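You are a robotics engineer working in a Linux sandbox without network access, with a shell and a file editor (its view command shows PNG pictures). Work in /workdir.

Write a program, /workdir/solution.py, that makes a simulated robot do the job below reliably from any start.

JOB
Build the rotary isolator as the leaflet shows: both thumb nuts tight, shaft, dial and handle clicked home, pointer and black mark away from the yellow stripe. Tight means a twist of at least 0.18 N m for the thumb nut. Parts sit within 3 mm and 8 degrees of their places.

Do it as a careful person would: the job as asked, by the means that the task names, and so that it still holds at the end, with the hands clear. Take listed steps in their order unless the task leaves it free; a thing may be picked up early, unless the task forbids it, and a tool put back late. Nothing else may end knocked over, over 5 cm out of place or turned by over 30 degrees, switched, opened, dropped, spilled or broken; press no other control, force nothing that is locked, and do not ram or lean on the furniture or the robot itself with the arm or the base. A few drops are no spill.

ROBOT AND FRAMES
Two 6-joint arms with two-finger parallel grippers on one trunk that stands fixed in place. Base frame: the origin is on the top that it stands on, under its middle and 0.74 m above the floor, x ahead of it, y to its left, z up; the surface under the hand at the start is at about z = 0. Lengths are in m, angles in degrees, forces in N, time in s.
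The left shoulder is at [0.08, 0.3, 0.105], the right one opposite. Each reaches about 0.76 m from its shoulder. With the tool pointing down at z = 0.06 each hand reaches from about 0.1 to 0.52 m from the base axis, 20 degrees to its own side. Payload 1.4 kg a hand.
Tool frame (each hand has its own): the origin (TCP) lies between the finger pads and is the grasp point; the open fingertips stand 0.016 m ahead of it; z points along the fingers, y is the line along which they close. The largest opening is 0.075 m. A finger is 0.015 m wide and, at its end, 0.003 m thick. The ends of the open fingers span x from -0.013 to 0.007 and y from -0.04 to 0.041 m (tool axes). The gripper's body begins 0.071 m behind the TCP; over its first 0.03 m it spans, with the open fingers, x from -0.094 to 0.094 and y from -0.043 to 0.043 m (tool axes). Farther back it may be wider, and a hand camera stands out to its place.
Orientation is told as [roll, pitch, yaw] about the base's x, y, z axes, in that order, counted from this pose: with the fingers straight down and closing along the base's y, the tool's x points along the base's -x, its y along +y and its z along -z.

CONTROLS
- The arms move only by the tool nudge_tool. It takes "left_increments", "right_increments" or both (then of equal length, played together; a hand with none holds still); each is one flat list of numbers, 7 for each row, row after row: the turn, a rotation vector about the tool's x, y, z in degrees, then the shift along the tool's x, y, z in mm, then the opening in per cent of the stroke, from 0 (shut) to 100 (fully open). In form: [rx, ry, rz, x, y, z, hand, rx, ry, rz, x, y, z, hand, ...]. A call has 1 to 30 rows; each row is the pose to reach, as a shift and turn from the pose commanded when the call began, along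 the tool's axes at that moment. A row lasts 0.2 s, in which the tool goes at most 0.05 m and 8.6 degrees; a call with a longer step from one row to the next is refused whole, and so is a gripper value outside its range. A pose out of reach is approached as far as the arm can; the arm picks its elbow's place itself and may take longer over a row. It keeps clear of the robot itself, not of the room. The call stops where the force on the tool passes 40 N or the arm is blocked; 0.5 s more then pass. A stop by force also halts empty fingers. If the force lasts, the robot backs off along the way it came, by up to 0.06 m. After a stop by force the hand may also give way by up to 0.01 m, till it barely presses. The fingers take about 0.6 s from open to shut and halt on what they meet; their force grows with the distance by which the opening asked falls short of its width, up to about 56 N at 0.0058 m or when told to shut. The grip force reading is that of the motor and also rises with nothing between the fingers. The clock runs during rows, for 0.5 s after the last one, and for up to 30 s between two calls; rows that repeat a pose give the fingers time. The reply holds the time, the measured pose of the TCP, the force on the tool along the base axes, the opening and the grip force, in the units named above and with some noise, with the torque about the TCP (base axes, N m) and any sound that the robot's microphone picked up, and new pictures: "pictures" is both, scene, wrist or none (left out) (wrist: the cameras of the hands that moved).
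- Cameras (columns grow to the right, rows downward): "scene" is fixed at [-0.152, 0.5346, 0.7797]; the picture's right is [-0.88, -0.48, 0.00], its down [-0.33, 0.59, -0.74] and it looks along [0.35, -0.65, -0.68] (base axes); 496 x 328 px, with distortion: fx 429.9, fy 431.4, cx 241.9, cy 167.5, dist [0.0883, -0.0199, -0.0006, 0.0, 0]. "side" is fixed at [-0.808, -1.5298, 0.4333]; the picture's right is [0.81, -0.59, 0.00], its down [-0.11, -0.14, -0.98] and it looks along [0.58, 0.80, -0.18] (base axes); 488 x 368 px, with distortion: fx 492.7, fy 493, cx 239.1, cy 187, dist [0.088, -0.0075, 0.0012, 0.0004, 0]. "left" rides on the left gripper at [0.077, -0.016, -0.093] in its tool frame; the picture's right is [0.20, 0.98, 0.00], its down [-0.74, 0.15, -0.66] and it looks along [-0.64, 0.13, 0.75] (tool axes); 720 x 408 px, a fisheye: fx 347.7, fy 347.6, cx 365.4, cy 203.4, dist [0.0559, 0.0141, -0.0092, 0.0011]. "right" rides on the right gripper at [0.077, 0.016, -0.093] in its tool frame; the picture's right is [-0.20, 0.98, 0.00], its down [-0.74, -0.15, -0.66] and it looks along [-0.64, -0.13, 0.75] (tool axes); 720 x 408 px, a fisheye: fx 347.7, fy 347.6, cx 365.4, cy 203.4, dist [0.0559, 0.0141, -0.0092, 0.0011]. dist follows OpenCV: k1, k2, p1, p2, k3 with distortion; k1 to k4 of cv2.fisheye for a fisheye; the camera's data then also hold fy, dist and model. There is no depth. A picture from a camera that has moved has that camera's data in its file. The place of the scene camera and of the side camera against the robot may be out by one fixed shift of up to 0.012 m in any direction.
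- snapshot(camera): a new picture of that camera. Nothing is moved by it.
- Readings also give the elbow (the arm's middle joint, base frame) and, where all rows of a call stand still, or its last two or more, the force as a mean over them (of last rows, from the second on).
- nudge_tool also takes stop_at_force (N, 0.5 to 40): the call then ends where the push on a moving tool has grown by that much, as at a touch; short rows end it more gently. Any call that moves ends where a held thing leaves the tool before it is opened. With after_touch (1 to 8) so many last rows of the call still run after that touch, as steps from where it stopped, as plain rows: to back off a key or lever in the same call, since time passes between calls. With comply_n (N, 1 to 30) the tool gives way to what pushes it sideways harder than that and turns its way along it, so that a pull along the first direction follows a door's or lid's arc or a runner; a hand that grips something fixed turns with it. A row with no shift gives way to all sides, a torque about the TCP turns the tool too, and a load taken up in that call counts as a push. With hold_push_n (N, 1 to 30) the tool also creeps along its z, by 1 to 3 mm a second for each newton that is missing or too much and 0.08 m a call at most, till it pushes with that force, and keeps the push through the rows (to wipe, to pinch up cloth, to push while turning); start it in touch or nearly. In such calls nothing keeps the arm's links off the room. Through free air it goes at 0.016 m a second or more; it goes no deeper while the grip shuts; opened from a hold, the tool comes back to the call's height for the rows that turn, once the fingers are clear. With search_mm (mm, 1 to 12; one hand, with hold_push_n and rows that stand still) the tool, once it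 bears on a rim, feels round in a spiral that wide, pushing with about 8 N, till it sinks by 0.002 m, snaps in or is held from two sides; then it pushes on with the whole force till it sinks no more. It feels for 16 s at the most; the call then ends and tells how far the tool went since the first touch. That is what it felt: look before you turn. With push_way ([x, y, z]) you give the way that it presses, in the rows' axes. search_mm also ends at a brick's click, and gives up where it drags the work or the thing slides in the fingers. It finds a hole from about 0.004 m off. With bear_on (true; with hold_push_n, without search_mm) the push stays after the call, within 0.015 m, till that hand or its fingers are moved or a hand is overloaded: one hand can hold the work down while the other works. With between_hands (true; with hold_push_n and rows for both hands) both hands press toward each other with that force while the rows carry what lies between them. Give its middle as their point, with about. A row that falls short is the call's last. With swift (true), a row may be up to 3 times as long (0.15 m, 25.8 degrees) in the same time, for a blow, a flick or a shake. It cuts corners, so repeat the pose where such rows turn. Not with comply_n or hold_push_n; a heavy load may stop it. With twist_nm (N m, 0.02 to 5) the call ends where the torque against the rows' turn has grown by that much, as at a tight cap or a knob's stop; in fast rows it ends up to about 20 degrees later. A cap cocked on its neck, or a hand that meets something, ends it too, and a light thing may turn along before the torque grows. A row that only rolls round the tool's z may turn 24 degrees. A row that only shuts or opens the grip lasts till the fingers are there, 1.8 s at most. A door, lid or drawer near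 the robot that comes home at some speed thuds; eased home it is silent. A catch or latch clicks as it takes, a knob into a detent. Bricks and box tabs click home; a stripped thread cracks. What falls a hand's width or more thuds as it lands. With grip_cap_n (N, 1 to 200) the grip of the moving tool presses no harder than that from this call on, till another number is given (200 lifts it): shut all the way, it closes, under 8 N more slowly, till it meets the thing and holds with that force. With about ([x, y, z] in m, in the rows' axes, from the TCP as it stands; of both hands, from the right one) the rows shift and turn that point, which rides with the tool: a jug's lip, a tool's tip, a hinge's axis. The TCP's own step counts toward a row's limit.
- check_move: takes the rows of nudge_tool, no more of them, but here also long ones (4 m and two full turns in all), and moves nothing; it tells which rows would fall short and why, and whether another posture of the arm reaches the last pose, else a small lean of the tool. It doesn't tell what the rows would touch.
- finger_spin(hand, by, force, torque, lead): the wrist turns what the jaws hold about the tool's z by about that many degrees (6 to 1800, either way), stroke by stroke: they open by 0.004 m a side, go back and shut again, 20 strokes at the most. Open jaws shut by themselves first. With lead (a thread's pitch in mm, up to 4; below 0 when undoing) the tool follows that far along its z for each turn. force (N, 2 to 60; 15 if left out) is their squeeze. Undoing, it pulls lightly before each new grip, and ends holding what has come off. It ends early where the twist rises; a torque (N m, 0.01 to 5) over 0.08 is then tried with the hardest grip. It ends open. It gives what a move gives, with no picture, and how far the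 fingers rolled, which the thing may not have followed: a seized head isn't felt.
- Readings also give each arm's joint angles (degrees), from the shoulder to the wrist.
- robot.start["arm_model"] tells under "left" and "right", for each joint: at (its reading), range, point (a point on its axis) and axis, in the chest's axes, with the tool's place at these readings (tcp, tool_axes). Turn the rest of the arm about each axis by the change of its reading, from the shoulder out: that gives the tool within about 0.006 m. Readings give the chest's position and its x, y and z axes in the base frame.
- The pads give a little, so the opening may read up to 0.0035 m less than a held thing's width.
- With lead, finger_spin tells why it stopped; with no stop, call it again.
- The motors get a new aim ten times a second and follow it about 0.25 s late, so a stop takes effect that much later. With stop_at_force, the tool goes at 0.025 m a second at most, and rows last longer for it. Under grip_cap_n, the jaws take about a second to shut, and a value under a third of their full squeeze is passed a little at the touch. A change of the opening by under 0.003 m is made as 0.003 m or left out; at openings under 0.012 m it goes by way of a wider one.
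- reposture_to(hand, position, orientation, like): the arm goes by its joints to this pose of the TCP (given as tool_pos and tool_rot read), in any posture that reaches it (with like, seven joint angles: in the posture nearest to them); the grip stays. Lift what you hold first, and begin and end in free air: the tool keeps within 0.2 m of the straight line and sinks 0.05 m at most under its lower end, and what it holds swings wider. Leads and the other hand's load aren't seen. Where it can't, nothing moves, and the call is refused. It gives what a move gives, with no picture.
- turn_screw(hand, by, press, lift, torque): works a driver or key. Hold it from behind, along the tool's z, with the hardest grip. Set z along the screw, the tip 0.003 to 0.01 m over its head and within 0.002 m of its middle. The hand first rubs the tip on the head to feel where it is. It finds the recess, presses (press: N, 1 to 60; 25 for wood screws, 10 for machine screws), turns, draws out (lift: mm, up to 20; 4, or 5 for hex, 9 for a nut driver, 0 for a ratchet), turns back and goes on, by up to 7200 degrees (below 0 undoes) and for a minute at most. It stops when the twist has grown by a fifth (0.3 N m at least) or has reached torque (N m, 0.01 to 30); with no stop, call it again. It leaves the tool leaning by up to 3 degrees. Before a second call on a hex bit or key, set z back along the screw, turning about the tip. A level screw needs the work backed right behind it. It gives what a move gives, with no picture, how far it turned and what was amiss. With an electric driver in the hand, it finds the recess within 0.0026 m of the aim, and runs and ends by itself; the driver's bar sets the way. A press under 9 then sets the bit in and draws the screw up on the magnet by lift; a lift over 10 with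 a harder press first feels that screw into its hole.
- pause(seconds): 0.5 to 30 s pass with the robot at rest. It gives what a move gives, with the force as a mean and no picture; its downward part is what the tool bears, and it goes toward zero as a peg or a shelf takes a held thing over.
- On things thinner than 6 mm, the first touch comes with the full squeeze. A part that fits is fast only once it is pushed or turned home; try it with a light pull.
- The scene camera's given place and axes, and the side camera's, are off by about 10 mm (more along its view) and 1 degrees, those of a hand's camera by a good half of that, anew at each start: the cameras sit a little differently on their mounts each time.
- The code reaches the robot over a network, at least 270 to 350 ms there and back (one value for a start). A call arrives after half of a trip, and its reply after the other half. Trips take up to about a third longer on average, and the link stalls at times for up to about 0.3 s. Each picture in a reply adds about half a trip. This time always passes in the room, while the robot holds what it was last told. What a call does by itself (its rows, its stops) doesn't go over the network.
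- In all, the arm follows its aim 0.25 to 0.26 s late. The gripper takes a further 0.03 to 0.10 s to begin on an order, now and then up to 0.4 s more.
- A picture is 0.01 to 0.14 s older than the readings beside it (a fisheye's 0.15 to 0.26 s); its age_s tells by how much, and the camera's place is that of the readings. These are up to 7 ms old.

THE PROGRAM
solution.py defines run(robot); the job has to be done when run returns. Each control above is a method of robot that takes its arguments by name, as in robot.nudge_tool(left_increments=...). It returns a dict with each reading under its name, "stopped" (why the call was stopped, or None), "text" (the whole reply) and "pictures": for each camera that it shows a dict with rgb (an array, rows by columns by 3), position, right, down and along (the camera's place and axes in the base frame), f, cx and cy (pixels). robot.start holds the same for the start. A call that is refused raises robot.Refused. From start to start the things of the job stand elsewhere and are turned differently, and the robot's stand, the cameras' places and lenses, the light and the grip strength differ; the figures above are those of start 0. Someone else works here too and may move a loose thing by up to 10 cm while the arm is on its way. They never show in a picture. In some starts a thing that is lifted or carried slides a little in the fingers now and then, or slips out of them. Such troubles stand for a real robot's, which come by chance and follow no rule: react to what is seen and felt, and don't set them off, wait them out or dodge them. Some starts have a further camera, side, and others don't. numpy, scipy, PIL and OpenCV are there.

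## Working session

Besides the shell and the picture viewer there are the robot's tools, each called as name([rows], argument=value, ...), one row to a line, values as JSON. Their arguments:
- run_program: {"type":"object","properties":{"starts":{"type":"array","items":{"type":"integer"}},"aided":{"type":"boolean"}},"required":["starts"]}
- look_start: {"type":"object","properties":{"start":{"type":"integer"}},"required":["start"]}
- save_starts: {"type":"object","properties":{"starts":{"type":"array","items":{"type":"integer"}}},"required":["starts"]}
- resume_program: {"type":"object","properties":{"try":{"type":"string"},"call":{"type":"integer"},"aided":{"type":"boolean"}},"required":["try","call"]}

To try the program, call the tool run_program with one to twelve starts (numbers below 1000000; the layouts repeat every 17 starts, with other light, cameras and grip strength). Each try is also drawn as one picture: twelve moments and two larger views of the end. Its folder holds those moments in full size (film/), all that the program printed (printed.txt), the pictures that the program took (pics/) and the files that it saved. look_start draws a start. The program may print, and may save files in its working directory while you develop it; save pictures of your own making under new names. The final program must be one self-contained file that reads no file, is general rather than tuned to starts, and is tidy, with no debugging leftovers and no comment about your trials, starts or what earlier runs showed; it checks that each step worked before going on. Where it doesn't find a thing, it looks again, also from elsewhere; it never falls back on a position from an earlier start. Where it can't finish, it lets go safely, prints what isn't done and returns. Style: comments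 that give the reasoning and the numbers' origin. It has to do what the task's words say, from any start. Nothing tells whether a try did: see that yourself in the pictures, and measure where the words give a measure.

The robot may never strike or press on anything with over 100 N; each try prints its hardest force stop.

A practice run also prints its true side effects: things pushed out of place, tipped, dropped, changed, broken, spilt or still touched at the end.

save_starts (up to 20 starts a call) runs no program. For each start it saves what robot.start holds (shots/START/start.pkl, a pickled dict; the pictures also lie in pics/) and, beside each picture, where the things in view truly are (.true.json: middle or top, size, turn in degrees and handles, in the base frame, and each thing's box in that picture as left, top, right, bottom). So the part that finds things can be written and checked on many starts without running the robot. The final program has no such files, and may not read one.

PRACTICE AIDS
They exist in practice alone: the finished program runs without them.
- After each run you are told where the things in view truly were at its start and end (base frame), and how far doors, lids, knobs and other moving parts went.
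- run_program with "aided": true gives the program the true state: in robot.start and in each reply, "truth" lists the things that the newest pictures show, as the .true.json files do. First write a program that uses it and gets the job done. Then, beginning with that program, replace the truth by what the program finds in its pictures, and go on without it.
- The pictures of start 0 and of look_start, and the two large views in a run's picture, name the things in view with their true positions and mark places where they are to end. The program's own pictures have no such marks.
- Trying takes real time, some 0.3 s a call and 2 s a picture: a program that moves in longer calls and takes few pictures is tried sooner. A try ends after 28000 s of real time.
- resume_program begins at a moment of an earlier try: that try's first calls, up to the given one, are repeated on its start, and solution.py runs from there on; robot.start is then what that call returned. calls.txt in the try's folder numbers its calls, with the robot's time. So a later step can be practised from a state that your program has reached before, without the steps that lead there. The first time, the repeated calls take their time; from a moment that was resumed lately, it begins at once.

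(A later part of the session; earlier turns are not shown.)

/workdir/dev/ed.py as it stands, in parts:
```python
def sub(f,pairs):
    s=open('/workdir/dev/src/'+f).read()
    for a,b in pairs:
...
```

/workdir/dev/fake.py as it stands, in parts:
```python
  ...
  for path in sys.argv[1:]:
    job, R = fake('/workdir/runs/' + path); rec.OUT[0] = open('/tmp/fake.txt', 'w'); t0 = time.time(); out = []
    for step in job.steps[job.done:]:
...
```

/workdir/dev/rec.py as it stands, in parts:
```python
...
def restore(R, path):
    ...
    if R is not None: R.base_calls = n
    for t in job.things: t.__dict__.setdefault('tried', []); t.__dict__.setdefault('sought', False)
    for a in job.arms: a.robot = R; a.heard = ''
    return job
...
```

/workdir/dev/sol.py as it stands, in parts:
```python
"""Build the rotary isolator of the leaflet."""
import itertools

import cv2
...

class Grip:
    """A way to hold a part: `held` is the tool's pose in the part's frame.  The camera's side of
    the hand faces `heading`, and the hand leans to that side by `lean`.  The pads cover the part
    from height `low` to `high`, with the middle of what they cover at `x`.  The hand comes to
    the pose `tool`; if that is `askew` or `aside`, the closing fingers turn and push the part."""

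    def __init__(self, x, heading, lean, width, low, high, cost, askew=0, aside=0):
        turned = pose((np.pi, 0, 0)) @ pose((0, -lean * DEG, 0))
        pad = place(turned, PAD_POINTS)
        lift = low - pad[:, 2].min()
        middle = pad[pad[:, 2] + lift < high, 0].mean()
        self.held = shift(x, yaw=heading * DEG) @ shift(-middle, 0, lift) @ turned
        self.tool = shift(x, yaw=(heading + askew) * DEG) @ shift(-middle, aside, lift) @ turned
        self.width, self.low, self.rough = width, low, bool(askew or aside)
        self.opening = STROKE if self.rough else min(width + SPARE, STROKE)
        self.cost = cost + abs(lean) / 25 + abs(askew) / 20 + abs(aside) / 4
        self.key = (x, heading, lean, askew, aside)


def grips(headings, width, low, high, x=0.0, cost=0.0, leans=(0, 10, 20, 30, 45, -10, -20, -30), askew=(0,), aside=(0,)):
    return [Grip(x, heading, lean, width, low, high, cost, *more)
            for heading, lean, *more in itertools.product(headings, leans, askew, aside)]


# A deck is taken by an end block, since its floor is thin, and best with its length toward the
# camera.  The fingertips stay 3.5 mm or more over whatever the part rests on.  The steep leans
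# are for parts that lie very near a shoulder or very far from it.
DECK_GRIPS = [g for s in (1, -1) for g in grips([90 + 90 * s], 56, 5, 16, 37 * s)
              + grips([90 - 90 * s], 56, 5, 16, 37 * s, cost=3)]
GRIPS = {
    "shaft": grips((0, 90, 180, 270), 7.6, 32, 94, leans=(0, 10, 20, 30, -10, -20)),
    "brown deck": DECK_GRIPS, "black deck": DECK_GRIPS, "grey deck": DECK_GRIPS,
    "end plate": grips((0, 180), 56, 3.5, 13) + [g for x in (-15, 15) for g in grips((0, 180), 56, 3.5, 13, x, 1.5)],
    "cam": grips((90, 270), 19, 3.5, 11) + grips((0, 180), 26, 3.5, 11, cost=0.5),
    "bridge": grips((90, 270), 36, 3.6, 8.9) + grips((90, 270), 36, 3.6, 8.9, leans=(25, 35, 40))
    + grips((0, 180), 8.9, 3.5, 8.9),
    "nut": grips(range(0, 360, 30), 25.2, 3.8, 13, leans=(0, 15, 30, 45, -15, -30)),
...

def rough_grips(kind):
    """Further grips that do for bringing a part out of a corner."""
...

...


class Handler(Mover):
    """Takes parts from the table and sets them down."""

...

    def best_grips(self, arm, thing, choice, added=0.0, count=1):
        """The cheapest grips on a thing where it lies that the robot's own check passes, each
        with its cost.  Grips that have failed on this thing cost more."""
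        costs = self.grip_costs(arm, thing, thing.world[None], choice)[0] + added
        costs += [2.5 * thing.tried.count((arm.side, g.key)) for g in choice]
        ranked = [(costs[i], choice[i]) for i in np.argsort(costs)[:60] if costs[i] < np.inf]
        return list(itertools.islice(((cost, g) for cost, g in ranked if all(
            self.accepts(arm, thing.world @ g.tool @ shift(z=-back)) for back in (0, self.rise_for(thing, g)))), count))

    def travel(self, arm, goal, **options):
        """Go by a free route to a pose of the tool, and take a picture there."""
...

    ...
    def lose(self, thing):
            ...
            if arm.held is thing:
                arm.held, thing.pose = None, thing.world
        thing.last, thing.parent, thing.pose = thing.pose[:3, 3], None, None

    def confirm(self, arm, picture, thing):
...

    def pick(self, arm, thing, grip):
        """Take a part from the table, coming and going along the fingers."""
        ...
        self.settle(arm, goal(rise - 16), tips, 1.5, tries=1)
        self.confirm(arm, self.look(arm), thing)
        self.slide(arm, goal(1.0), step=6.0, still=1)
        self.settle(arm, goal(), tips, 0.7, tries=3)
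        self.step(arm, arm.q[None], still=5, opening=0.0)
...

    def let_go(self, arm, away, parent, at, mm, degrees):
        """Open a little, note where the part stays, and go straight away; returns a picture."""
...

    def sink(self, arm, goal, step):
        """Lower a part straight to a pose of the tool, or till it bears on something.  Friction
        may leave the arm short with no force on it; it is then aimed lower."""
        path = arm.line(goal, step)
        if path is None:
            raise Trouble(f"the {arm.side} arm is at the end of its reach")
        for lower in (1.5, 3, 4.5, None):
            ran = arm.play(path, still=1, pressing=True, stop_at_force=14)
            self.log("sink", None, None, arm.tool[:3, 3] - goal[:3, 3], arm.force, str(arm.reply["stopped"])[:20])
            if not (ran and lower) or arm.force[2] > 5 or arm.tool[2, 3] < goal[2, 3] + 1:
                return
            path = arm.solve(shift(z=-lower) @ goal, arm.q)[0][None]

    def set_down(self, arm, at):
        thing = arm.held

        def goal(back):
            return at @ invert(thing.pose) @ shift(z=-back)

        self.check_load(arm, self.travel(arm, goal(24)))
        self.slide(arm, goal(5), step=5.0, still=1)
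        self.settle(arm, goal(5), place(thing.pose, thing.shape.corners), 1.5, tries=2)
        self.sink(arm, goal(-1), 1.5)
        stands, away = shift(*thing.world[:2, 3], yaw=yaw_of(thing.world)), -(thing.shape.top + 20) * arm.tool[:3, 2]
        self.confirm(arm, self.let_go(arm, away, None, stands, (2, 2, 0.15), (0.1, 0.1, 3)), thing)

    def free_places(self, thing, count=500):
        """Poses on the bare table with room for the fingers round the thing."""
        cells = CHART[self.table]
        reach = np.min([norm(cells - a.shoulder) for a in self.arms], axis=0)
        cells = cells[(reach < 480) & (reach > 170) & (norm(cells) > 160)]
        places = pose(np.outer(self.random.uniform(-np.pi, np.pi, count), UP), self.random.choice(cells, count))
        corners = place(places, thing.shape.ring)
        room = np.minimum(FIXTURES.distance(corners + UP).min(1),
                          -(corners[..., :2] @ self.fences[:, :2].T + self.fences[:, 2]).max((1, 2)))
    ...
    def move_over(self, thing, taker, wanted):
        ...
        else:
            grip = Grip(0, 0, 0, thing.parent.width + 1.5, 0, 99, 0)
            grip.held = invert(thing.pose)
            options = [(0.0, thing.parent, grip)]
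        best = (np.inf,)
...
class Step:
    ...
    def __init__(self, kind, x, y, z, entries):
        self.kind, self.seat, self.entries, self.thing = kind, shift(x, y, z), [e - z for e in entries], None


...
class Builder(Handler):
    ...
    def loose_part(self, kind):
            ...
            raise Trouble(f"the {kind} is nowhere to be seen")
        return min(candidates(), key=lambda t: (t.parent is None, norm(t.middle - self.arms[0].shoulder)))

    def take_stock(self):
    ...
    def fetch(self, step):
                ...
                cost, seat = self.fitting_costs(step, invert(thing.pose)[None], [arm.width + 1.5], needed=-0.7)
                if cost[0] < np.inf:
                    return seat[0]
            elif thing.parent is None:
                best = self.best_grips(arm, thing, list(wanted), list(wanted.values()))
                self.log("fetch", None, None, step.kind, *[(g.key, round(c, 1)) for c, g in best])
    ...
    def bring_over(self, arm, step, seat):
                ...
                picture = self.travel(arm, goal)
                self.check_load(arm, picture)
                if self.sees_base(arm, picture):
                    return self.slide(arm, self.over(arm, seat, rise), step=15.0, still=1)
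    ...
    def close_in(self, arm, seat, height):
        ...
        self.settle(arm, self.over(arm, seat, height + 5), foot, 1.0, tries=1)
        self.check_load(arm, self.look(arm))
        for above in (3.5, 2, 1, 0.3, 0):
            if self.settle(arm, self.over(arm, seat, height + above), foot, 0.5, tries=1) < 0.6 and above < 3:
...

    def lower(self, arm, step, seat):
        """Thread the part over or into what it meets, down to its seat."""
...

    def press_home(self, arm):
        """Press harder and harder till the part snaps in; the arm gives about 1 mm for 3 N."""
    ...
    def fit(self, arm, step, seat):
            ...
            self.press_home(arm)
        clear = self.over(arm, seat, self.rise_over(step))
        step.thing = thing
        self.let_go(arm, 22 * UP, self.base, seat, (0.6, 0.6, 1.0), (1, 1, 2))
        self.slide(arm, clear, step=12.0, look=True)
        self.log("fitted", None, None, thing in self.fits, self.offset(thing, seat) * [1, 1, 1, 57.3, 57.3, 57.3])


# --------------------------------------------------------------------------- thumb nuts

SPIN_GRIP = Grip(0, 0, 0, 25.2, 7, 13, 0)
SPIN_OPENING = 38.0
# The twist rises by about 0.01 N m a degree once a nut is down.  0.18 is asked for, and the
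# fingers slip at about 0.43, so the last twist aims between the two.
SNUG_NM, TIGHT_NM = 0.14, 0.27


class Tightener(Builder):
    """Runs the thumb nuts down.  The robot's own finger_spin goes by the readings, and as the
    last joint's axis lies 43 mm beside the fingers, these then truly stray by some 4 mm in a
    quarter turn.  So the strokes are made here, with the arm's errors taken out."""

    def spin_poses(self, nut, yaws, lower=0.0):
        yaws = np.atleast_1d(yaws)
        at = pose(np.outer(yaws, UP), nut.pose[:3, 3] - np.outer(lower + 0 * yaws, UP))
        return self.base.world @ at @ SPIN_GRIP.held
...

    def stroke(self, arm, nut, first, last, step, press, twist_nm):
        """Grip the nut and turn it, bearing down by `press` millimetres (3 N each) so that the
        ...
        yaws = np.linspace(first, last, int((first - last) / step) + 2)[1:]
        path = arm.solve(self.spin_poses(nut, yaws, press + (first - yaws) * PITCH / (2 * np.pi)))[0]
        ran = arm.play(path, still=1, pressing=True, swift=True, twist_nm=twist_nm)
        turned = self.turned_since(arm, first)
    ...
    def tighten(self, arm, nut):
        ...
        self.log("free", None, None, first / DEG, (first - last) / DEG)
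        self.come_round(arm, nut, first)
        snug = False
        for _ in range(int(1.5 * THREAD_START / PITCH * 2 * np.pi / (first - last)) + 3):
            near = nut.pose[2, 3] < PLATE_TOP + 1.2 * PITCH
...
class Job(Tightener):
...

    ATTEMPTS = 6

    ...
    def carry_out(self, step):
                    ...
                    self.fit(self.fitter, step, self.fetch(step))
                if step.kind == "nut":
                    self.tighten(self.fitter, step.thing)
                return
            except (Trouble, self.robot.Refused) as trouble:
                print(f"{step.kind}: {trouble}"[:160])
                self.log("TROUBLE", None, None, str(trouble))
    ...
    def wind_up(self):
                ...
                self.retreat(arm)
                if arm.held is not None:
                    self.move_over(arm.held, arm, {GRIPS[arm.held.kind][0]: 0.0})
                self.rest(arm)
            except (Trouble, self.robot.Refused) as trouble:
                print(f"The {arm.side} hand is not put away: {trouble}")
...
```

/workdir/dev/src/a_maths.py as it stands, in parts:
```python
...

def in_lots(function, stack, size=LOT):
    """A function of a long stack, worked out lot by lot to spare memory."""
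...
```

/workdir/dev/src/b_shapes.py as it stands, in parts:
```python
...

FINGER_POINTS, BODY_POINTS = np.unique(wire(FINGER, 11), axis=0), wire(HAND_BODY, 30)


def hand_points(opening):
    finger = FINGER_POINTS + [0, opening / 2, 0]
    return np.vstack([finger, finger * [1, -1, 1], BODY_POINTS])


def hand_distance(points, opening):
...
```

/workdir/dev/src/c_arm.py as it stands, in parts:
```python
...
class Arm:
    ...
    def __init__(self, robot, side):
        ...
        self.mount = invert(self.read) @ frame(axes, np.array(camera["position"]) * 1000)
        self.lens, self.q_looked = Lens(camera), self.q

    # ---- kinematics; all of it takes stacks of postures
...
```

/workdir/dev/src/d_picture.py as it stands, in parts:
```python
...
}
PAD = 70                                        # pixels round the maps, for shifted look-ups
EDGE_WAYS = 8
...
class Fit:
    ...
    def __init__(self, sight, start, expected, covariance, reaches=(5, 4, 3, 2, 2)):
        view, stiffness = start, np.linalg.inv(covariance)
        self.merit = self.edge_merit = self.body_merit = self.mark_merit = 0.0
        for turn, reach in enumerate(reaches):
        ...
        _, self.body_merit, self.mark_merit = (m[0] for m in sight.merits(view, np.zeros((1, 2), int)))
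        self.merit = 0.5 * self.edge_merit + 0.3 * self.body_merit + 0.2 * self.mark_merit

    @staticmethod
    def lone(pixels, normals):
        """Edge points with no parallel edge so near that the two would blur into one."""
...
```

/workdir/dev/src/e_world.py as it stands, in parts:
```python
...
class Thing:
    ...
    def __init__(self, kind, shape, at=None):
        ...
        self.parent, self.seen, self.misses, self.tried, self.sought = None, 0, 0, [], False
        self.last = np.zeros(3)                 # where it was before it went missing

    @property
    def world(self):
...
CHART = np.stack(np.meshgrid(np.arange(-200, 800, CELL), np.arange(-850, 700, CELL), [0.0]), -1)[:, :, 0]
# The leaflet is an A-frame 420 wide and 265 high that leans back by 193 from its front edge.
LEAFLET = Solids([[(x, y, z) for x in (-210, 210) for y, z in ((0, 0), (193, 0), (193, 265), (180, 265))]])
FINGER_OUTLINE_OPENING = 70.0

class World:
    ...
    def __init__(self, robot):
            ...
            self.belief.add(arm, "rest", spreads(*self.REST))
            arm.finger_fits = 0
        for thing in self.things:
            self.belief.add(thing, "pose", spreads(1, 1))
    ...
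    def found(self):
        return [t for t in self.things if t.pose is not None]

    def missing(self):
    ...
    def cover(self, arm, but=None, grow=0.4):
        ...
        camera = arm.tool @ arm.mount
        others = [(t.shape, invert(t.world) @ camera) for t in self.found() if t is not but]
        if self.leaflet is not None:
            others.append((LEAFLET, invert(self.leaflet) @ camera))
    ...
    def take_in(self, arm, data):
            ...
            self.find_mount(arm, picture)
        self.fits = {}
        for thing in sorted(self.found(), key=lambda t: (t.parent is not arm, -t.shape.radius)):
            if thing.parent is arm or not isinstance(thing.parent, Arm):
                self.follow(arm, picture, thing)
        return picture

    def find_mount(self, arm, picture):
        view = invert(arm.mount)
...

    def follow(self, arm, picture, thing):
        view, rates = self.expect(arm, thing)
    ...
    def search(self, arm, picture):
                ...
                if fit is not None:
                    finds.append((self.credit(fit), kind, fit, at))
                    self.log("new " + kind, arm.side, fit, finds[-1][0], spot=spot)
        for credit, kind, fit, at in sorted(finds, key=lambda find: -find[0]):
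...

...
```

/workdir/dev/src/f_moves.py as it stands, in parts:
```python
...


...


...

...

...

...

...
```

```bash
cd /workdir/dev && cp -r src src_028 && cat > /tmp/e1.py <<'E'
import sys; sys.path.insert(0, '/workdir/dev')
from ed import *
sub('a_maths.py', [('''def in_lots(''', '''def rod_distance(points, a, b):
    """Distance of the points from the stretch between a and b; stacks of all three will do."""
    way, points = (b - a)[..., None, :], points - a[..., None, :]
    share = (points * way).sum(-1, keepdims=True) / (way * way).sum(-1, keepdims=True)
    return norm(points - share.clip(0, 1) * way)


def in_lots(''')])
sub('b_shapes.py', [('''FINGER_POINTS, BODY_POINTS = np.unique(wire(FINGER, 11), axis=0), wire(HAND_BODY, 30)
''', '''FINGER_POINTS, BODY_POINTS = np.unique(wire(FINGER, 11), axis=0), wire(HAND_BODY, 30)
# The robot's own fixtures: the camera pole at the origin, and each arm's plate and column.
FIXTURES = Solids([np.vstack([raised(oval(105, sides=8), 0, 60), raised(oval(70, x=-110, sides=8), 450)])]
                  + [raised(outline + [60, y], foot, top) for y in (-300, 300) for outline, foot, top in
                     ((rect(72, 200), 0, 5), (oval(80, sides=8), 0, 70), (oval(104, sides=8), 70, 135))])
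# The leaflet is an A-frame 420 wide and 265 high that leans back by 193 from its front edge.
LEAFLET = Solids([[(x, y, z) for x in (-210, 210) for y, z in ((0, 0), (193, 0), (193, 265), (180, 265))]])
''')])
sub('d_picture.py', [('PAD = 70  ', 'PAD = 100 '),
 ('self.merit = self.edge_merit = self.body_merit = self.mark_merit = 0.0', 'self.merit = self.grade = self.edge_merit = self.body_merit = self.mark_merit = 0.0'),
 ('''        self.merit = 0.5 * self.edge_merit + 0.3 * self.body_merit + 0.2 * self.mark_merit
''', '''        self.merit = 0.5 * self.edge_merit + 0.3 * self.body_merit + 0.2 * self.mark_merit
        self.grade = 0.6 * self.edge_merit + 0.4 * self.body_merit     # for parts in shadow, whose marks fade
''')])
sub('c_arm.py', [('''        self.lens, self.q_looked = Lens(camera), self.q
''', '''        self.lens, self.q_looked, self.finger_fits, self.sure_looks = Lens(camera), self.q, 0, 0
''')])
sub('e_world.py', [('''# The leaflet is an A-frame 420 wide and 265 high that leans back by 193 from its front edge.
LEAFLET = Solids([[(x, y, z) for x in (-210, 210) for y, z in ((0, 0), (193, 0), (193, 265), (180, 265))]])
''', ''), ('''            arm.finger_fits = 0
''', ''),
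('''        self.last = np.zeros(3)                 # where it was before it went missing
''', '''        self.last = np.zeros(3)                 # where it was before it went missing
        self.grade = 1.0                        # of the last fit that was believed
'''),
('''        return [t for t in self.things if t.pose is not None]
''', '''        return [t for t in self.things if t.pose is not None and not (t.parent is self.base and self.base.pose is None)]
'''),
('''        others = [(t.shape, invert(t.world) @ camera) for t in self.found() if t is not but]
''', '''        others = [(t.shape, invert(t.world) @ camera) for t in self.found() if t is not but] + [(FIXTURES, camera)]
'''),
('''        self.fits = {}
        for thing in sorted(''', '''        if arm.held is not None:
            self.allow_for_slide(arm, picture)
        self.fits = {}
        for thing in sorted('''),
('''                self.follow(arm, picture, thing)
        return picture
''', '''                self.follow(arm, picture, thing)
        arm.sure_looks += any(thing is not arm.held for thing in self.fits)
        return picture
'''),
('''                self.fits[thing], thing.seen, thing.sought = fit, 1, False
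''', '''                self.fits[thing], thing.seen, thing.sought = fit, 1, False
                if norm(thing.pose[:3, 3] - thing.last) > 15:
                    thing.tried = []
'''),
('''                    finds.append((self.credit(fit), kind, fit, at))
''', '''                    # What is built onto the base hides some of it.
                    allowance = 0.15 * any(t.parent is thing for t in self.things)
                    finds.append((self.credit(fit) + allowance, kind, fit, at))
''')])
cut('e_world.py', '    def follow(self, arm, picture, thing):', '    @staticmethod\n    def better_turn', '''    def measure(self, arm, picture, thing):
        """Fit a thing about where the picture should show it.  Returns the fit and whether a bad
        one would tell that the thing is gone; no fit if too little of the thing is in view."""
        view, rates = self.expect(arm, thing)
        middle = place(view, thing.shape.middle[None])[0]
        if norm(middle) > 520 or middle[2] < 0:
            return None, False
        sight = Sight(picture, thing.shape, view, self.cover(arm, thing))
        if len(sight.edges) < 25 or sight.share < (0.2 if thing.parent or thing is self.base else 0.55):
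            return None, False
        doubt = self.belief.spread_of(rates) + np.diag(spreads(0.2, 0.3) ** 2)
        return match(sight, view, doubt), sight.share > 0.6 and np.trace(doubt[:3, :3]) < 12 ** 2

    def follow(self, arm, picture, thing):
        fit, telling = self.measure(arm, picture, thing)
        if fit is None:
            return
        turn = self.better_turn(thing, fit)
        if turn:
            thing.pose = thing.pose @ shift(yaw=turn)
            self.belief.turn(thing, "pose", shift(yaw=turn))
        view, rates = self.expect(arm, thing)
        if turn:
            fit = Fit(fit.sight, fit.view @ shift(yaw=turn), view, 2 * self.belief.spread_of(rates))
        surprise = self.belief.surprise(rates, fit.offset, fit.noise) if fit.merit else np.inf
        self.log(thing.kind, arm.side, fit, surprise, fit.sight.share if fit.merit else 0)
        # Parts in the fingers or on the base lie in shadow, where edges and marks are fainter.
        good = fit.grade > GOOD_FIT and fit.edge_merit > 0.4 if thing.parent else fit.merit > GOOD_FIT + 0.06 and fit.edge_merit > 0.45
        if good and surprise < 45:
            self.belief.correct(rates, fit.offset, fit.noise)
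            self.fits[thing], thing.misses, thing.grade = fit, 0, fit.grade
            thing.seen += 1
        elif telling or thing is arm.held:
            thing.misses += 1

    def allow_for_slide(self, arm, picture):
        """A held part that fits worse than before may have slid down between the pads and
        swivelled.  If it fits clearly better so, it is expected there from now on."""
        thing, was, misses = arm.held, arm.held.pose, arm.held.misses

        def state(bonus=0.0):
            fit = self.measure(arm, picture, thing)[0]
            return bonus + (fit.grade if fit else 0), thing.pose, self.belief.covariance.copy()

        states = [state(bonus=0.05)]
        if states[0][0] < max(thing.grade - 0.04, GOOD_FIT + 0.07):
            for slide in np.arange(0, min(thing.shape.top, 45), 9):
                self.put(thing, arm, pose(at=-slide * arm.tool[2, :3] * [1, 0, 1]) @ was, (3, 0.5, 3.5), (1.5, 8, 3))
                states.append(state())
            self.log("slides", None, None, [s[0] for s in states])
        (_, thing.pose, self.belief.covariance), thing.misses = max(states, key=lambda s: s[0]), misses

''')

cut('f_moves.py', 'LINK_RADIUS = 48.0', '\n\nclass Trouble', '''SPOTS = CHART[::12, ::12].reshape(-1, 3)
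# The robot won't move nearer to itself than some balls and rods allow; these were fitted, within
# 4 mm, to what check_move passes.  A ball is x, y, z, radius; a finger's y counts from its pad.
LINK_RADIUS = 54.0
CAMERA_BALL = np.array([77.0, 16, -93, 22])
HAND_BALLS = np.array([[-11.0, 0, -80, 43], [-67, 0, -83, 44]])
FINGER_BALLS = np.array([[-5.0, -2, -3, 15], [-10, -4, -57, 32], [-75, 20, -62, 11]])
POLE_RODS = (((32, 0, 0), (-123, 0, 450), 22), ((6, 0, 0), (6, 0, 35), 49))
''')
cut('f_moves.py', '    @staticmethod\n    def own_gap', '    def things_gap', '''    def own_gap(self, arm, q, opening):
        """Gap of an arm to the pole, the arms' feet and its own shoulder and upper arm: as the
        robot's own check sees it, which goes by the readings, and as it truly is."""
        tool, pivots, _ = arm.chain(q)
        finger = FINGER_BALLS + [0, opening / 2, 0, 0]
        balls = np.vstack([CAMERA_BALL * [1, -np.sign(arm.shoulder[1]), 1, 1], HAND_BALLS, finger, finger * [1, -1, 1, 1]])
        middles, ahead = place(tool, balls[:, :3]), (pivots[:, 1] - pivots[:, 0]) * [1, 1, 0]
        motor = arm.shoulder + 44 * ahead / norm(ahead)[:, None] + 97 * UP
        gaps = [norm(middles - motor[:, None]) - 25, rod_distance(middles, pivots[:, 1], pivots[:, 2]) - 42]
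        gaps += [norm(np.maximum(np.abs(middles - a.shoulder) - [7, 72, 46], 0)) - 33 for a in self.arms]
        gaps = [gap - balls[:, 3] for gap in gaps]
        points = np.concatenate([middles, self.links(pivots)], 1)
        radii = np.r_[balls[:, 3], np.full(points.shape[1] - len(balls), LINK_RADIUS)]
        gaps += [rod_distance(points, np.array(a), np.array(b)) - radius - radii for a, b, radius in POLE_RODS]
        gripper, true = hand_points(opening), arm.tool_at(q)
        gaps += [FIXTURES.distance(place(true, gripper[gripper[:, 0] < 10][::3])) - 3,
                 FIXTURES.distance(place(true, arm.mount[None, :3, 3])) - 18]
        return np.concatenate(gaps, 1).min(1)

    def room_gap(self, arm, q, opening, load=None, parked=False):
        """Gap of the arm to the robot, and to the leaflet and the fences less 10 mm for what the
        chart may be off.  The other arm counts as it stands, or as parked."""
        def links(arm, q):
            return self.links(place(arm.foot, arm.chain(arm.true_joints(q))[1]))

        tools, gaps = arm.tool_at(q), [self.own_gap(arm, q, opening)]
        hand, limbs = place(tools, hand_points(opening)[::3]), links(arm, q)
        if load is not None:
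            part = place(tools @ load[1], load[0].hull_points[::6])
            gaps.append(FIXTURES.distance(part + 2 * UP).min(1))
            hand = np.concatenate([hand, part], 1)
        other = self.other(arm)
        stands = other.park if parked else other.q
        theirs = cKDTree(np.vstack([links(other, stands), place(other.tool_at(stands), hand_points(STROKE)[::3])]))
        gaps += [theirs.query(hand[:, ::4])[0].min(1) - LINK_RADIUS - 10, theirs.query(limbs)[0].min(1) - 2 * LINK_RADIUS - 10]
        for points, radius in ((hand, 10), (limbs, LINK_RADIUS + 10)):
            gaps.append(-(points[..., :2] @ self.fences[:, :2].T + self.fences[:, 2]).max((1, 2)) - radius)
            if self.leaflet is not None:
                # An arm whose camera has not yet seen known things may be 30 mm off the chart.
                doubt = 30 / (1 + arm.sure_looks)
                gaps.append(LEAFLET.distance(place(invert(self.leaflet), points)).min(1) - radius - doubt)
        if not self.surveyed:
            # Until the table is known, stay over the height of any part and near the shoulder.
            gaps += [hand[..., 2].min(1) - 115, 370 - norm(hand[..., :2] - arm.shoulder[:2]).max(1)]
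        return np.min(gaps, axis=0)

''')
cut('f_moves.py', '    def accepts(', '    def look(self', '''    def allowed(self, arm, corners):
        """Whether the robot's own check passes the way, with the fingers as they are."""
        q = np.vstack([arm.between(a, b) for a, b in zip(corners, corners[1:])] or corners)
        rows = arm.rows(arm.chain(q[::-(len(q) // 30 + 1)][::-1])[0])
        try:
            reply = self.robot.check_move(**{f"{arm.side}_increments": rows.round(3).ravel().tolist()})
        except self.robot.Refused:
            return False
        self.log("check", None, None, reply["text"][:200])
        return "every row is in reach" in reply["text"]

    def follow_route(self, arm, corners, look=False, **options):
        """Go along the corners, resting a row at each so that the lagging arm does not cut it.
        A part is carried at half the pace."""
        legs = [arm.between(a, b, 0.5 if arm.held else 1.0) for a, b in zip(corners, corners[1:])] or [corners[0][None]]
        path = np.vstack([np.vstack([leg, leg[-1:]]) for leg in legs])
        return self.step(arm, path, look=look, **options)

    def step(self, arm, path, look=False, still=0, **options):
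        """Run a path, with a picture at its end if asked; that has to wait for the arm to rest."""
        if not arm.play(path, max(still, 2 * look), look, **options):
            raise Trouble(f"the {arm.side} arm was stopped: {arm.reply['stopped']}")
        if "out of reach" in arm.reply["text"] and norm((arm.read - arm.chain(path[-1])[0])[:3, 3]) > 5:
            raise Trouble(f"the {arm.side} arm falls short of its aim")
        if look:
            return self.take_in(arm, arm.reply["pictures"][arm.side])

''')
sub('f_moves.py', [('''    def links(arm, q):
        """Points along upper arm, forearm and wrist."""
        pivots = place(arm.foot, arm.chain(arm.true_joints(q))[1])
''', '''    def links(pivots):
        """Points along upper arm, forearm and wrist."""
'''),
('''        order = np.argsort(-merit)
''', '''        # New postures tell more about the arm's errors, and show what was hidden before.
        used = np.array([q for a, q, _ in self.glimpses if a is arm][-8:] + [arm.q])
        merit *= 1 - 0.5 * np.exp(-(norm(arm.postures[:, None] - used).min(1) / 0.6) ** 2)
        order = np.argsort(-merit)
'''),
('''            if self.surveyed:
                self.rest(self.other(arm))
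            keep''', '''            self.rest(self.other(arm))
            keep'''),
('''    def explore(self):
''', '''    def tie_in(self, arm):
        """Have an arm look at what the other has found.  Until it has, the two may be 7 degrees
        at odds, and what it finds would be charted centimetres off."""
        self.rest(self.other(arm))
        for _ in range(8):
            known = self.found()
            if arm.sure_looks >= 4 or not known:
                return
            worth = np.array([t.shape.radius * min(t.seen, 2) for t in known])
            picture, _ = self.view(arm, np.array([t.middle for t in known]), worth)
            if picture is None:
                return
            self.glimpse(arm, picture)

    def explore(self):
'''),
('''        self.leave_leaflet(self.arms[1])
''', '''        self.leave_leaflet(self.arms[1])
        self.arms[1].park = self.arms[1].q
        self.tie_in(self.arms[1])
''')])
E
python /tmp/e1.py && bash build.sh && python -c "import sol"
```

```text
(no output)
```

```bash
cd /workdir/dev && cat > /tmp/e2.py <<'E'
import sys; sys.path.insert(0, '/workdir/dev')
from ed import *
cut('g_hands.py', 'class Grip:', '# A deck is taken', '''class Grip:
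    """A way to hold a part: `held` is the tool's pose in the part's frame.  The camera's side of
    the hand faces `heading`, and the hand leans to that side by `lean`.  The pads cover the part
    from height `low` to `high`, with the middle of what they cover at `x`.  The hand comes to
    the pose `tool`; if that is `askew`, `aside` or `rolled`, the closing fingers set the part right."""

    def __init__(self, x, heading, lean, width, low, high, cost, askew=0, aside=0, rolled=0):
        turned = pose((np.pi, 0, 0)) @ pose((0, -lean * DEG, 0))
        pad = place(turned, PAD_POINTS)
        lift = low - pad[:, 2].min()
        middle = pad[pad[:, 2] + lift < high, 0].mean()
        self.held = shift(x, yaw=heading * DEG) @ shift(-middle, 0, lift) @ turned
        self.tool = (shift(x, 0, low, (heading + askew) * DEG) @ pose((rolled * DEG, 0, 0))
                     @ shift(-middle, aside, lift - low) @ turned)
        self.width, self.low, self.rough = width, low, bool(askew or aside or rolled)
        self.opening = min(width + SPARE, STROKE)
        self.cost = cost + abs(lean) / 25 + abs(askew) / 20 + abs(aside) / 4 + abs(rolled) / 8
        self.key = (x, heading, lean, askew, aside, rolled)

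    def narrow(self, shape):
        """Take the least opening that passes the part by 3.2 mm, with the lower fingertip at least
        2 mm over the table.  Returns whether there is one that leaves enough of the part to hold."""
        for self.opening in np.arange(STROKE, self.width + 6, -8.0)[::-1]:
            lift = max(2 - place(self.tool, hand_points(self.opening))[:, 2].min(), 0)
            tool = shift(z=lift) @ self.tool
            if hand_distance(place(invert(tool), shape.hull_points), self.opening).min() > 3.2:
                self.tool = tool
                return lift < 3
        return False


def grips(headings, width, low, high, x=0.0, cost=0.0, leans=(0, 10, 20, 30, 45, -10, -20, -30), ways=((),)):
    return [Grip(x, heading, lean, width, low, high, cost, *way) for heading, lean, way in itertools.product(headings, leans, ways)]


''')
cut('g_hands.py', 'def rough_grips(kind):', 'class Handler', '''@functools.cache
def rough_grips(kind):
    """Further grips that do for bringing a part out of a corner."""
    def ways(headings, width, low, high, xs=(0,), askew=(0,), aside=(0,), rolled=(0,)):
        more = list(itertools.product(askew, aside, rolled))
        return [g for x in xs for g in grips(headings, width, low, high, x, 2, (-35, -25, -12, 0, 25, 42), more)]

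    if kind == "shaft":
        found = ways((0, 90, 180, 270), 7.6, 32, 94, askew=(-30, -15, 15, 30))
    elif kind == "cam":
        found = [g for h in range(0, 360, 20) for g in ways([h], norm(np.array([26 * np.cos(h * DEG), 19 * np.sin(h * DEG)])),
                                                            3.5, 11, aside=(-14, 0, 14))]
    elif kind == "bridge":
        found = (ways((0, 180), 8.9, 3.3, 8.9, (-13, 0, 13), range(-60, 61, 15), rolled=(-15, 0, 15))
                 + ways((90, 270), 36, 3.6, 8.9))
    elif kind == "nut":
        found = ways(range(0, 360, 30), 25.2, 3.8, 13, aside=(-14, 0, 14))
    elif kind == "handle":
        found = (ways(range(0, 360, 20), 38, 3.5, 12, aside=(-11, 0, 11))
                 + ways((90, 270), 12, 15, 29, askew=range(-45, 46, 15), rolled=(-15, 0, 15)))
    elif kind == "dial":
        found = ways((0, 90, 180, 270), 56, 13, 24, (-15, 0, 15), (-15, 0, 15))
    else:
        found = ways((0, 180), 56, *((3.5, 5) if kind == "end plate" else (5, 16)), (-39, 39), (-15, 0, 15))
    return [g for g in found if g.narrow(SHAPES[kind])]


''')
sub('a_maths.py', [('import itertools\n', 'import functools\nimport itertools\n')])
cut('g_hands.py', '    def best_grips(', '    def travel(', '''    def best_grips(self, arm, thing, choice, added=0.0, count=1):
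        """The cheapest grips on a thing where it lies, each with its cost.  A grip that has
        failed on this thing costs more, and so do those from the same side."""
        costs = self.grip_costs(arm, thing, thing.world[None], choice)[0] + added
        costs += [sum(1.5 + 2 * (key == g.key) for side, key in thing.tried if (side, key[1]) == (arm.side, g.key[1]))
                  for g in choice]
        return [(costs[i], choice[i]) for i in np.argsort(costs)[:count] if costs[i] < np.inf]

''')
cut('g_hands.py', '    def pick(', '    def let_go(', '''    def hover(self, arm, thing, grip):
        """Bring the open fingers over a part and make sure of it, and of the way down to it."""
        if arm.opening > grip.opening + 3:
            self.step(arm, arm.q[None], still=2, opening=grip.opening)
        for _ in range(3):
            aimed = thing.world
            above = aimed @ grip.tool @ shift(z=-self.rise_for(thing, grip))
            self.confirm(arm, self.travel(arm, above, opening=grip.opening), thing)
            if self.grip_costs(arm, thing, thing.world[None], [grip])[0, 0] == np.inf:
                break
            change = untwist(invert(aimed) @ thing.world)
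            if norm(change[:3]) < 8 and norm(change[3:]) < 8 * DEG:
                if self.allowed(arm, [arm.q, arm.solve(thing.world @ grip.tool, arm.q)[0]]):
                    return
                break
        raise Trouble(f"the {thing.kind} can't be taken from this side")

    def pick(self, arm, thing, grip):
        """Take a part from the table, coming and going along the fingers."""
        rise = self.rise_for(thing, grip)
        tips = np.array([[0, s * grip.width / 2, TIP_Z] for s in (1, -1)])

        def goal(back=0.0):
            return thing.world @ grip.tool @ shift(z=-back)

        thing.tried.append((arm.side, grip.key))
        self.hover(arm, thing, grip)
        # Half way down the picture is sharper, and the fingers still stand over the part.
        self.slide(arm, goal(rise - 16), still=1)
        self.settle(arm, goal(rise - 16), tips, 1.5, tries=1)
        self.confirm(arm, self.look(arm), thing)
        self.slide(arm, goal(1.0), step=6.0, still=1)
        if self.settle(arm, goal(), tips, 0.7, tries=3) > 2.5:
            raise Trouble(f"the fingers don't get down round the {thing.kind}")
        self.step(arm, arm.q[None], still=5, opening=0.0)
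        self.log("shut", None, None, arm.opening, arm.reply[f"{arm.side}_grip_force"])
        if not grip.width - 4.5 < arm.opening < grip.width + 2.5:
            self.step(arm, arm.q[None], still=4, opening=grip.opening)
            self.slide(arm, goal(rise))
            self.belief.loosen(thing, "pose", np.diag(spreads((4, 4, 0), (0, 0, 8)) ** 2))
            raise Trouble(f"the fingers did not close on the {thing.kind} as they should")
        # The closing fingers centre the part and turn it square to them.
        off = untwist(invert(arm.tool) @ thing.world @ grip.tool)
        self.put(thing, arm, twist(off * [1, 0, 1, 0, 1, 0]) @ invert(grip.held), (0.7, 0.4, 0.7), (0.7, 1.0, 1.5))
        if grip.rough:
            self.belief.loosen(thing, "pose", np.diag(spreads((3, 3, 1.5), (4, 4, 12)) ** 2))
        arm.held, arm.width, thing.tried, thing.grade = thing, arm.opening, [], 1.0
        self.slide(arm, arm.tool @ shift(z=-max(rise - 10, 26)), look=True)
        self.check_load(arm)

    def check_load(self, arm, seen=True):
        """Make sure that a part is still in the fingers, and that the last picture showed it."""
        thing = arm.held
        if arm.opening < arm.width - 3:
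            self.lose(thing)
            raise Trouble(f"the {thing.kind} slipped out of the fingers")
        self.log("held", None, None, untwist(thing.pose) * [1, 1, 1, 57.3, 57.3, 57.3])
        if seen and thing not in self.fits:
            raise Trouble(f"the {thing.kind} can't be made out in the fingers")

''')
cut('g_hands.py', '    def sink(', '    def free_places(', '''    def sink(self, arm, goal, step):
        """Lower a part straight to a pose of the tool, or till it bears on something.  Friction
        may leave the arm short with no force on it, and it is then aimed lower; it may also feign
        a touch, so the arm goes on after a stop as long as it gets anywhere."""
        path, lower = arm.line(goal, step), 0.0
        if path is None:
            raise Trouble(f"the {arm.side} arm is at the end of its reach")
        while path is not None:
            before = arm.tool[2, 3]
            ran = arm.play(path, still=1, pressing=True, stop_at_force=14)
            self.log("sink", None, None, arm.tool[:3, 3] - goal[:3, 3], arm.force, str(arm.reply["stopped"])[:20])
            self.check_load(arm, seen=False)
            lower += 1.5 * ran
            if arm.force[2] > 5 or arm.tool[2, 3] < goal[2, 3] + 1 or lower > 5 or not ran and before - arm.tool[2, 3] < 2:
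                return
            path = arm.solve(shift(z=-lower) @ goal, arm.q)[0][None] if ran else arm.line(goal, step)

    def set_down(self, arm, at):
        """Stand the held part on the table; by touch from higher up, if it can't be made out."""
        thing = arm.held

        def goal(back):
            return at @ invert(thing.pose) @ shift(z=-back)

        self.travel(arm, goal(45 if thing.misses else 24))
        self.check_load(arm, seen=False)
        if not thing.misses:
            self.slide(arm, goal(5), step=5.0, still=1)
            self.settle(arm, goal(5), place(thing.pose, thing.shape.corners), 1.5, tries=2)
        self.sink(arm, goal(-1), 1.5)
        stands, away = shift(*thing.world[:2, 3], yaw=yaw_of(thing.world)), -(thing.shape.top + 20) * arm.tool[:3, 2]
        self.confirm(arm, self.let_go(arm, away, None, stands, (2, 2, 0.15), (0.1, 0.1, 3)), thing)

''')
sub('g_hands.py', [('cells = cells[(reach < 480) & (reach > 170) & (norm(cells) > 160)]', 'cells = cells[(reach < 480) & (reach > 170) & (norm(cells) > 160) & (cells[:, 0] > 90)]'),
('"""Poses on the bare table with room for the fingers round the thing."""', '"""Poses on the bare table before the robot, with room for the fingers round the thing."""'),
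('''            grip = Grip(0, 0, 0, thing.parent.width + 1.5, 0, 99, 0)
            grip.held = invert(thing.pose)
''', '''            low = place(invert(thing.pose), PAD_POINTS)[:, 2].min()
            grip = Grip(0, 0, 0, thing.parent.width + 1.5, low, low + 99, 0)
            grip.held = invert(thing.pose)
'''),
('''        thing.last, thing.parent, thing.pose = thing.pose[:3, 3], None, None
''', '''        thing.last, thing.parent, thing.pose = thing.world[:3, 3], None, None
'''),
('''                arm.held, thing.pose = None, thing.world
''', '''                arm.held = None
''')])

sub('h_job.py', [('''        return min(candidates(), key=lambda t: (t.parent is None, norm(t.middle - self.arms[0].shoulder)))
''', '''        return min(candidates(), key=lambda t: (t.parent is None, norm(t.middle - self.base.middle)))
'''),
('''                if cost[0] < np.inf:
                    return seat[0]
            elif thing.parent is None:
''', '''                if cost[0] < np.inf and thing.misses < 3:
                    return seat[0]
            elif thing.parent is None and len(thing.tried) < 3:
'''),
('''                self.check_load(arm, picture)
                if self.sees_base''', '''                self.check_load(arm)
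                if self.sees_base'''),
('''        self.check_load(arm, self.look(arm))
        for above''', '''        self.look(arm)
        self.check_load(arm)
        for above'''),
('''        self.kind, self.seat, self.entries, self.thing = kind, shift(x, y, z), [e - z for e in entries], None
''', '''        self.kind, self.seat, self.entries = kind, shift(x, y, z), [e - z for e in entries]
        self.thing, self.inspected = None, False
''')])
cut('h_job.py', '    def lower(self', '    def press_home', '''    def rub_in(self, arm, seat):
        """A bridge's slot is too shallow for that search.  So the bridge is rubbed to and fro under
        a light push: it drops in, and from then on only takes the loose base along a little."""
        offsets = [(0, 0), (0, 1.5), (0, 3), (0, 1), (0, -1), (0, -3), (0, -1), (2, 0), (0, 0), (-2, 0), (0, 0), (0, 0)]
        goals = np.array([self.over(arm, shift(x, y) @ seat, -2.0) for x, y in offsets])
        arm.play(arm.solve(goals, arm.q)[0], still=1, pressing=True)
        self.log("rub", None, None, arm.force, arm.reply["stopped"])
        arm.play(arm.q[None], still=1)

    def lower(self, arm, step, seat):
        """Thread the part over or into what it meets, down to its seat."""
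        thing = arm.held

        def height():
            self.log("at", None, None, self.offset(thing, seat) * [1, 1, 1, 57.3, 57.3, 57.3])
            return self.offset(thing, seat)[2]

        def look_again():
            self.belief.loosen(self.base, "pose", np.diag(spreads((1, 1, 0), (0, 0, 1)) ** 2))
            self.look(arm)
            self.check_load(arm, seen=False)

        for entry in step.entries:
            if height() > entry + 1:
                self.close_in(arm, seat, entry + 1.5)
                self.sink(arm, self.over(arm, seat, max(entry - 3.5, -0.5)), 1.3)
            if step.kind == "bridge":
                height()
                self.rub_in(arm, seat)
                look_again()
            elif height() > entry - 1.7:
                self.feel_in(arm)
                look_again()
            if height() > entry - 1.7 or step.kind == "bridge" and norm(self.offset(thing, seat)[:2]) > 1.8:
                raise Trouble(f"the {step.kind} does not go on")
        if height() > 7:
            self.sink(arm, self.over(arm, seat, 4), 3.0)
        if step.kind != "bridge":
            self.sink(arm, self.over(arm, seat, -0.5), 1.3)
        if height() > 6.5:
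            raise Trouble(f"the {step.kind} sticks on its way down")

''')
cut('h_job.py', '        clear = self.over(arm, seat, self.rise_over(step))', None, '''        clear = self.over(arm, seat, self.rise_over(step))
        step.thing, step.rests, step.inspected = thing, seat, False
        self.let_go(arm, 22 * UP, self.base, seat, (0.6, 0.6, 1.0), (1, 1, 2))
        self.slide(arm, clear, step=12.0)

    def inspect(self, arm, step):
        """See that a part has stayed in its seat.  One that has not counts as loose again."""
        thing, picture = step.thing, self.look(arm)
        for _ in range(2):
            if picture is None or self.refind(arm, picture, thing, 3, 8):
                break
            picture, _ = self.view(arm, thing.middle[None], np.ones(1), farthest=300)
        off = self.offset(thing, step.rests)
        self.log("fitted", None, None, thing in self.fits, off * [1, 1, 1, 57.3, 57.3, 57.3])
        if thing in self.fits and (norm(off[:3]) > 2.8 or norm(off[3:]) > 7 * DEG):
            step.thing = None
            self.put(thing, None, thing.world, 1.5, 3)
            raise Trouble(f"the {thing.kind} is not in its seat")
        step.inspected = True
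''')
sub('h_job.py', [('self.thing, self.inspected = None, False', 'self.thing, self.rests, self.inspected = None, None, False')])

sub('i_nuts.py', [('''        path = arm.solve(self.spin_poses(nut, yaws, press + (first - yaws) * PITCH / (2 * np.pi)))[0]
''', '''        tools = self.spin_poses(nut, yaws, press + (first - yaws) * PITCH / (2 * np.pi))
        path = arm.solve(pose(at=np.outer((first - yaws) / (first - last), self.pull(nut))) @ tools)[0]
'''),
('''    def stroke(self''', '''    def pull(self, nut):
        """Friction in the thread drags the loose base round.  This is the shift of the nut, up to
        3 mm a stroke, that swings the base back to how it stood and draws it some way home."""
        now, home = self.base.world, self.base_stood
        pull = ((home - now)[:3, :3] @ nut.pose[:3, 3] + 0.3 * (home - now)[:3, 3]) * [1, 1, 0]
        return pull * min(1, 3 / (norm(pull) + 1e-9))

    def stroke(self'''),
('''        self.come_round(arm, nut, first)
''', '''        self.come_round(arm, nut, first)
        self.base_stood = self.base.world if self.base_stood is None else self.base_stood
'''),
('''taken out."""

''', '''taken out."""

    base_stood = None

''')])
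sub('j_run.py', [('ATTEMPTS = 6', 'ATTEMPTS = 12'),
('''                if step.kind == "nut":
''', '''                if not step.inspected:
                    self.inspect(self.fitter, step)
                if step.kind == "nut":
'''),
('''            except (Trouble, self.robot.Refused) as trouble:
                print(f"{step''', '''            except (Trouble, self.robot.Refused, np.linalg.LinAlgError) as trouble:
                print(f"{step''')])
E
python /tmp/e2.py && bash build.sh && python - <<'E'
import re
s = open('rec.py').read()
s = s.replace("t.__dict__.setdefault('sought', False)", "t.__dict__.setdefault('sought', False); t.__dict__.setdefault('grade', 1.0)")
s = s.replace("for a in job.arms: a.robot = R; a.heard = ''", "for a in job.arms: a.robot = R; a.heard = ''; a.__dict__.setdefault('sure_looks', 8)")
open('rec.py', 'w').write(s)
E
python -c "
import time; t=time.time()
from sol import *
for k in GRIPS: t=time.time(); g=rough_grips(k); print(k, len(g), sorted({x.opening for x in g}), round(time.time()-t,1))"; python --version; ls ../runs/*/ck_e.pkl | tr '\n' ' '
```

```text
shaft 96 [np.float64(19.0)] 0.0
brown deck 68 [np.float64(67.0), np.float64(75.0)] 0.0
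black deck 68 [np.float64(67.0), np.float64(75.0)] 0.0
grey deck 68 [np.float64(67.0), np.float64(75.0)] 0.0
end plate 64 [np.float64(67.0), np.float64(75.0)] 0.0
cam 324 [np.float64(27.0), np.float64(35.0), np.float64(59.0), np.float64(67.0)] 0.1
bridge 661 [np.float64(19.0), np.float64(27.0), np.float64(35.0), np.float64(43.0), np.float64(51.0), np.float64(59.0), np.float64(67.0)] 0.3
nut 216 [np.float64(35.0), np.float64(67.0)] 0.1
dial 158 [np.float64(67.0), np.float64(75.0)] 0.1
handle 576 [np.float64(19.0), np.float64(27.0), np.float64(35.0), np.float64(43.0), np.float64(51.0), np.float64(67.0), np.float64(75.0)] 0.3
Python 3.13.15
../runs/010_start2/ck_e.pkl ../runs/025_start1/ck_e.pkl ../runs/025_start13/ck_e.pkl ../runs/025_start15/ck_e.pkl ../runs/027_start17/ck_e.pkl ../runs/027_start18/ck_e.pkl ../runs/027_start20/ck_e.pkl ../runs/027_start21/ck_e.pkl ../runs/027_start22/ck_e.pkl ../runs/027_start23/ck_e.pkl ../runs/027_start24/ck_e.pkl ../runs/027_start25/ck_e.pkl ../runs/027_start26/ck_e.pkl ../runs/027_start27/ck_e.pkl ../runs/027_start28/ck_e.pkl ../runs/028_start30/ck_e.pkl ../runs/028_start31/ck_e.pkl ../runs/028_start32/ck_e.pkl ../runs/028_start33/ck_e.pkl ../runs/028_start34/ck_e.pkl ../runs/028_start35/ck_e.pkl ../runs/028_start36/ck_e.pkl ../runs/028_start37/ck_e.pkl ../runs/028_start38/ck_e.pkl ../runs/028_start39/ck_e.pkl ../runs/028_start40/ck_e.pkl ../runs/028_start46/ck_e.pkl 
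```

```bash
cd /workdir/dev && sed -i "s#open('/tmp/fake.txt', 'w')#open('/tmp/fake_' + path.split('/')[0] + '.txt', 'w')#" fake.py && export OMP_NUM_THREADS=1 OPENBLAS_NUM_THREADS=1 && time (for r in 028_start30 028_start31 028_start32 028_start33 028_start34 028_start35 028_start36 027_start20 028_start38 028_start39 028_start40 028_start46 027_start24 027_start25 027_start26 027_start27 027_start28; do echo $r/ck_e.pkl; done | timeout 570 xargs -P2 -n1 python fake.py 2>&1 | sed -E 's/(brown|black|grey |bridg|end p|handl|shaft|cam|nut|dial)://g' | cut -c1-200 | uniq | head -60)
```

```text
Traceback (most recent call last):
  File "/workdir/dev/fake.py", line 41, in <module>
    try: job.carry_out(step); out.append(f'{step.kind[:5]}:{R.calls - c}')
         ~~~~~~~~~~~~~^^^^^^
  File "/workdir/dev/sol.py", line 2226, in carry_out
    self.fit(self.fitter, step, self.fetch(step))
    ~~~~~~~~^^^^^^^^^^^^^^^^^^^^^^^^^^^^^^^^^^^^^
  File "/workdir/dev/sol.py", line 2059, in fit
    self.lower(arm, step, seat)
    ~~~~~~~~~~^^^^^^^^^^^^^^^^^
  File "/workdir/dev/sol.py", line 2029, in lower
    self.rub_in(arm, seat)
    ~~~~~~~~~~~^^^^^^^^^^^
  File "/workdir/dev/sol.py", line 2007, in rub_in
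    self.log("rub", None, None, arm.force, arm.reply["stopped"])
    ~~~~~~~~^^^^^^^^^^^^^^^^^^^^^^^^^^^^^^^^^^^^^^^^^^^^^^^^^^^^
  File "/workdir/dev/rec.py", line 20, in log
    if fit is None: say(what, side or '', *[f(v) for v in a]); return
                                            ~^^^
  File "/workdir/dev/rec.py", line 19, in <lambda>
    f = lambda v: brief(v) if isinstance(v, str) else np.round(v, 2) if not isinstance(v, (bool, tuple)) else v
                                                      ~~~~~~~~^^^^^^
TypeError: unsupported operand type(s) for *: 'NoneType' and 'float'
Traceback (most recent call last):
  File "/workdir/dev/fake.py", line 41, in <module>
    try: job.carry_out(step); out.append(f'{step.kind[:5]}:{R.calls - c}')
         ~~~~~~~~~~~~~^^^^^^
  File "/workdir/dev/sol.py", line 2226, in carry_out
    self.fit(self.fitter, step, self.fetch(step))
    ~~~~~~~~^^^^^^^^^^^^^^^^^^^^^^^^^^^^^^^^^^^^^
  File "/workdir/dev/sol.py", line 2059, in fit
    self.lower(arm, step, seat)
    ~~~~~~~~~~^^^^^^^^^^^^^^^^^
  File "/workdir/dev/sol.py", line 2029, in lower
    self.rub_in(arm, seat)
    ~~~~~~~~~~~^^^^^^^^^^^
  File "/workdir/dev/sol.py", line 2007, in rub_in
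    self.log("rub", None, None, arm.force, arm.reply["stopped"])
    ~~~~~~~~^^^^^^^^^^^^^^^^^^^^^^^^^^^^^^^^^^^^^^^^^^^^^^^^^^^^
  File "/workdir/dev/rec.py", line 20, in log
    if fit is None: say(what, side or '', *[f(v) for v in a]); return
                                            ~^^^
  File "/workdir/dev/rec.py", line 19, in <lambda>
    f = lambda v: brief(v) if isinstance(v, str) else np.round(v, 2) if not isinstance(v, (bool, tuple)) else v
                                                      ~~~~~~~~^^^^^^
TypeError: unsupported operand type(s) for *: 'NoneType' and 'float'
Traceback (most recent call last):
  File "/workdir/dev/fake.py", line 41, in <module>
real	1m13.454s
user	2m19.737s
sys	0m1.637s
```

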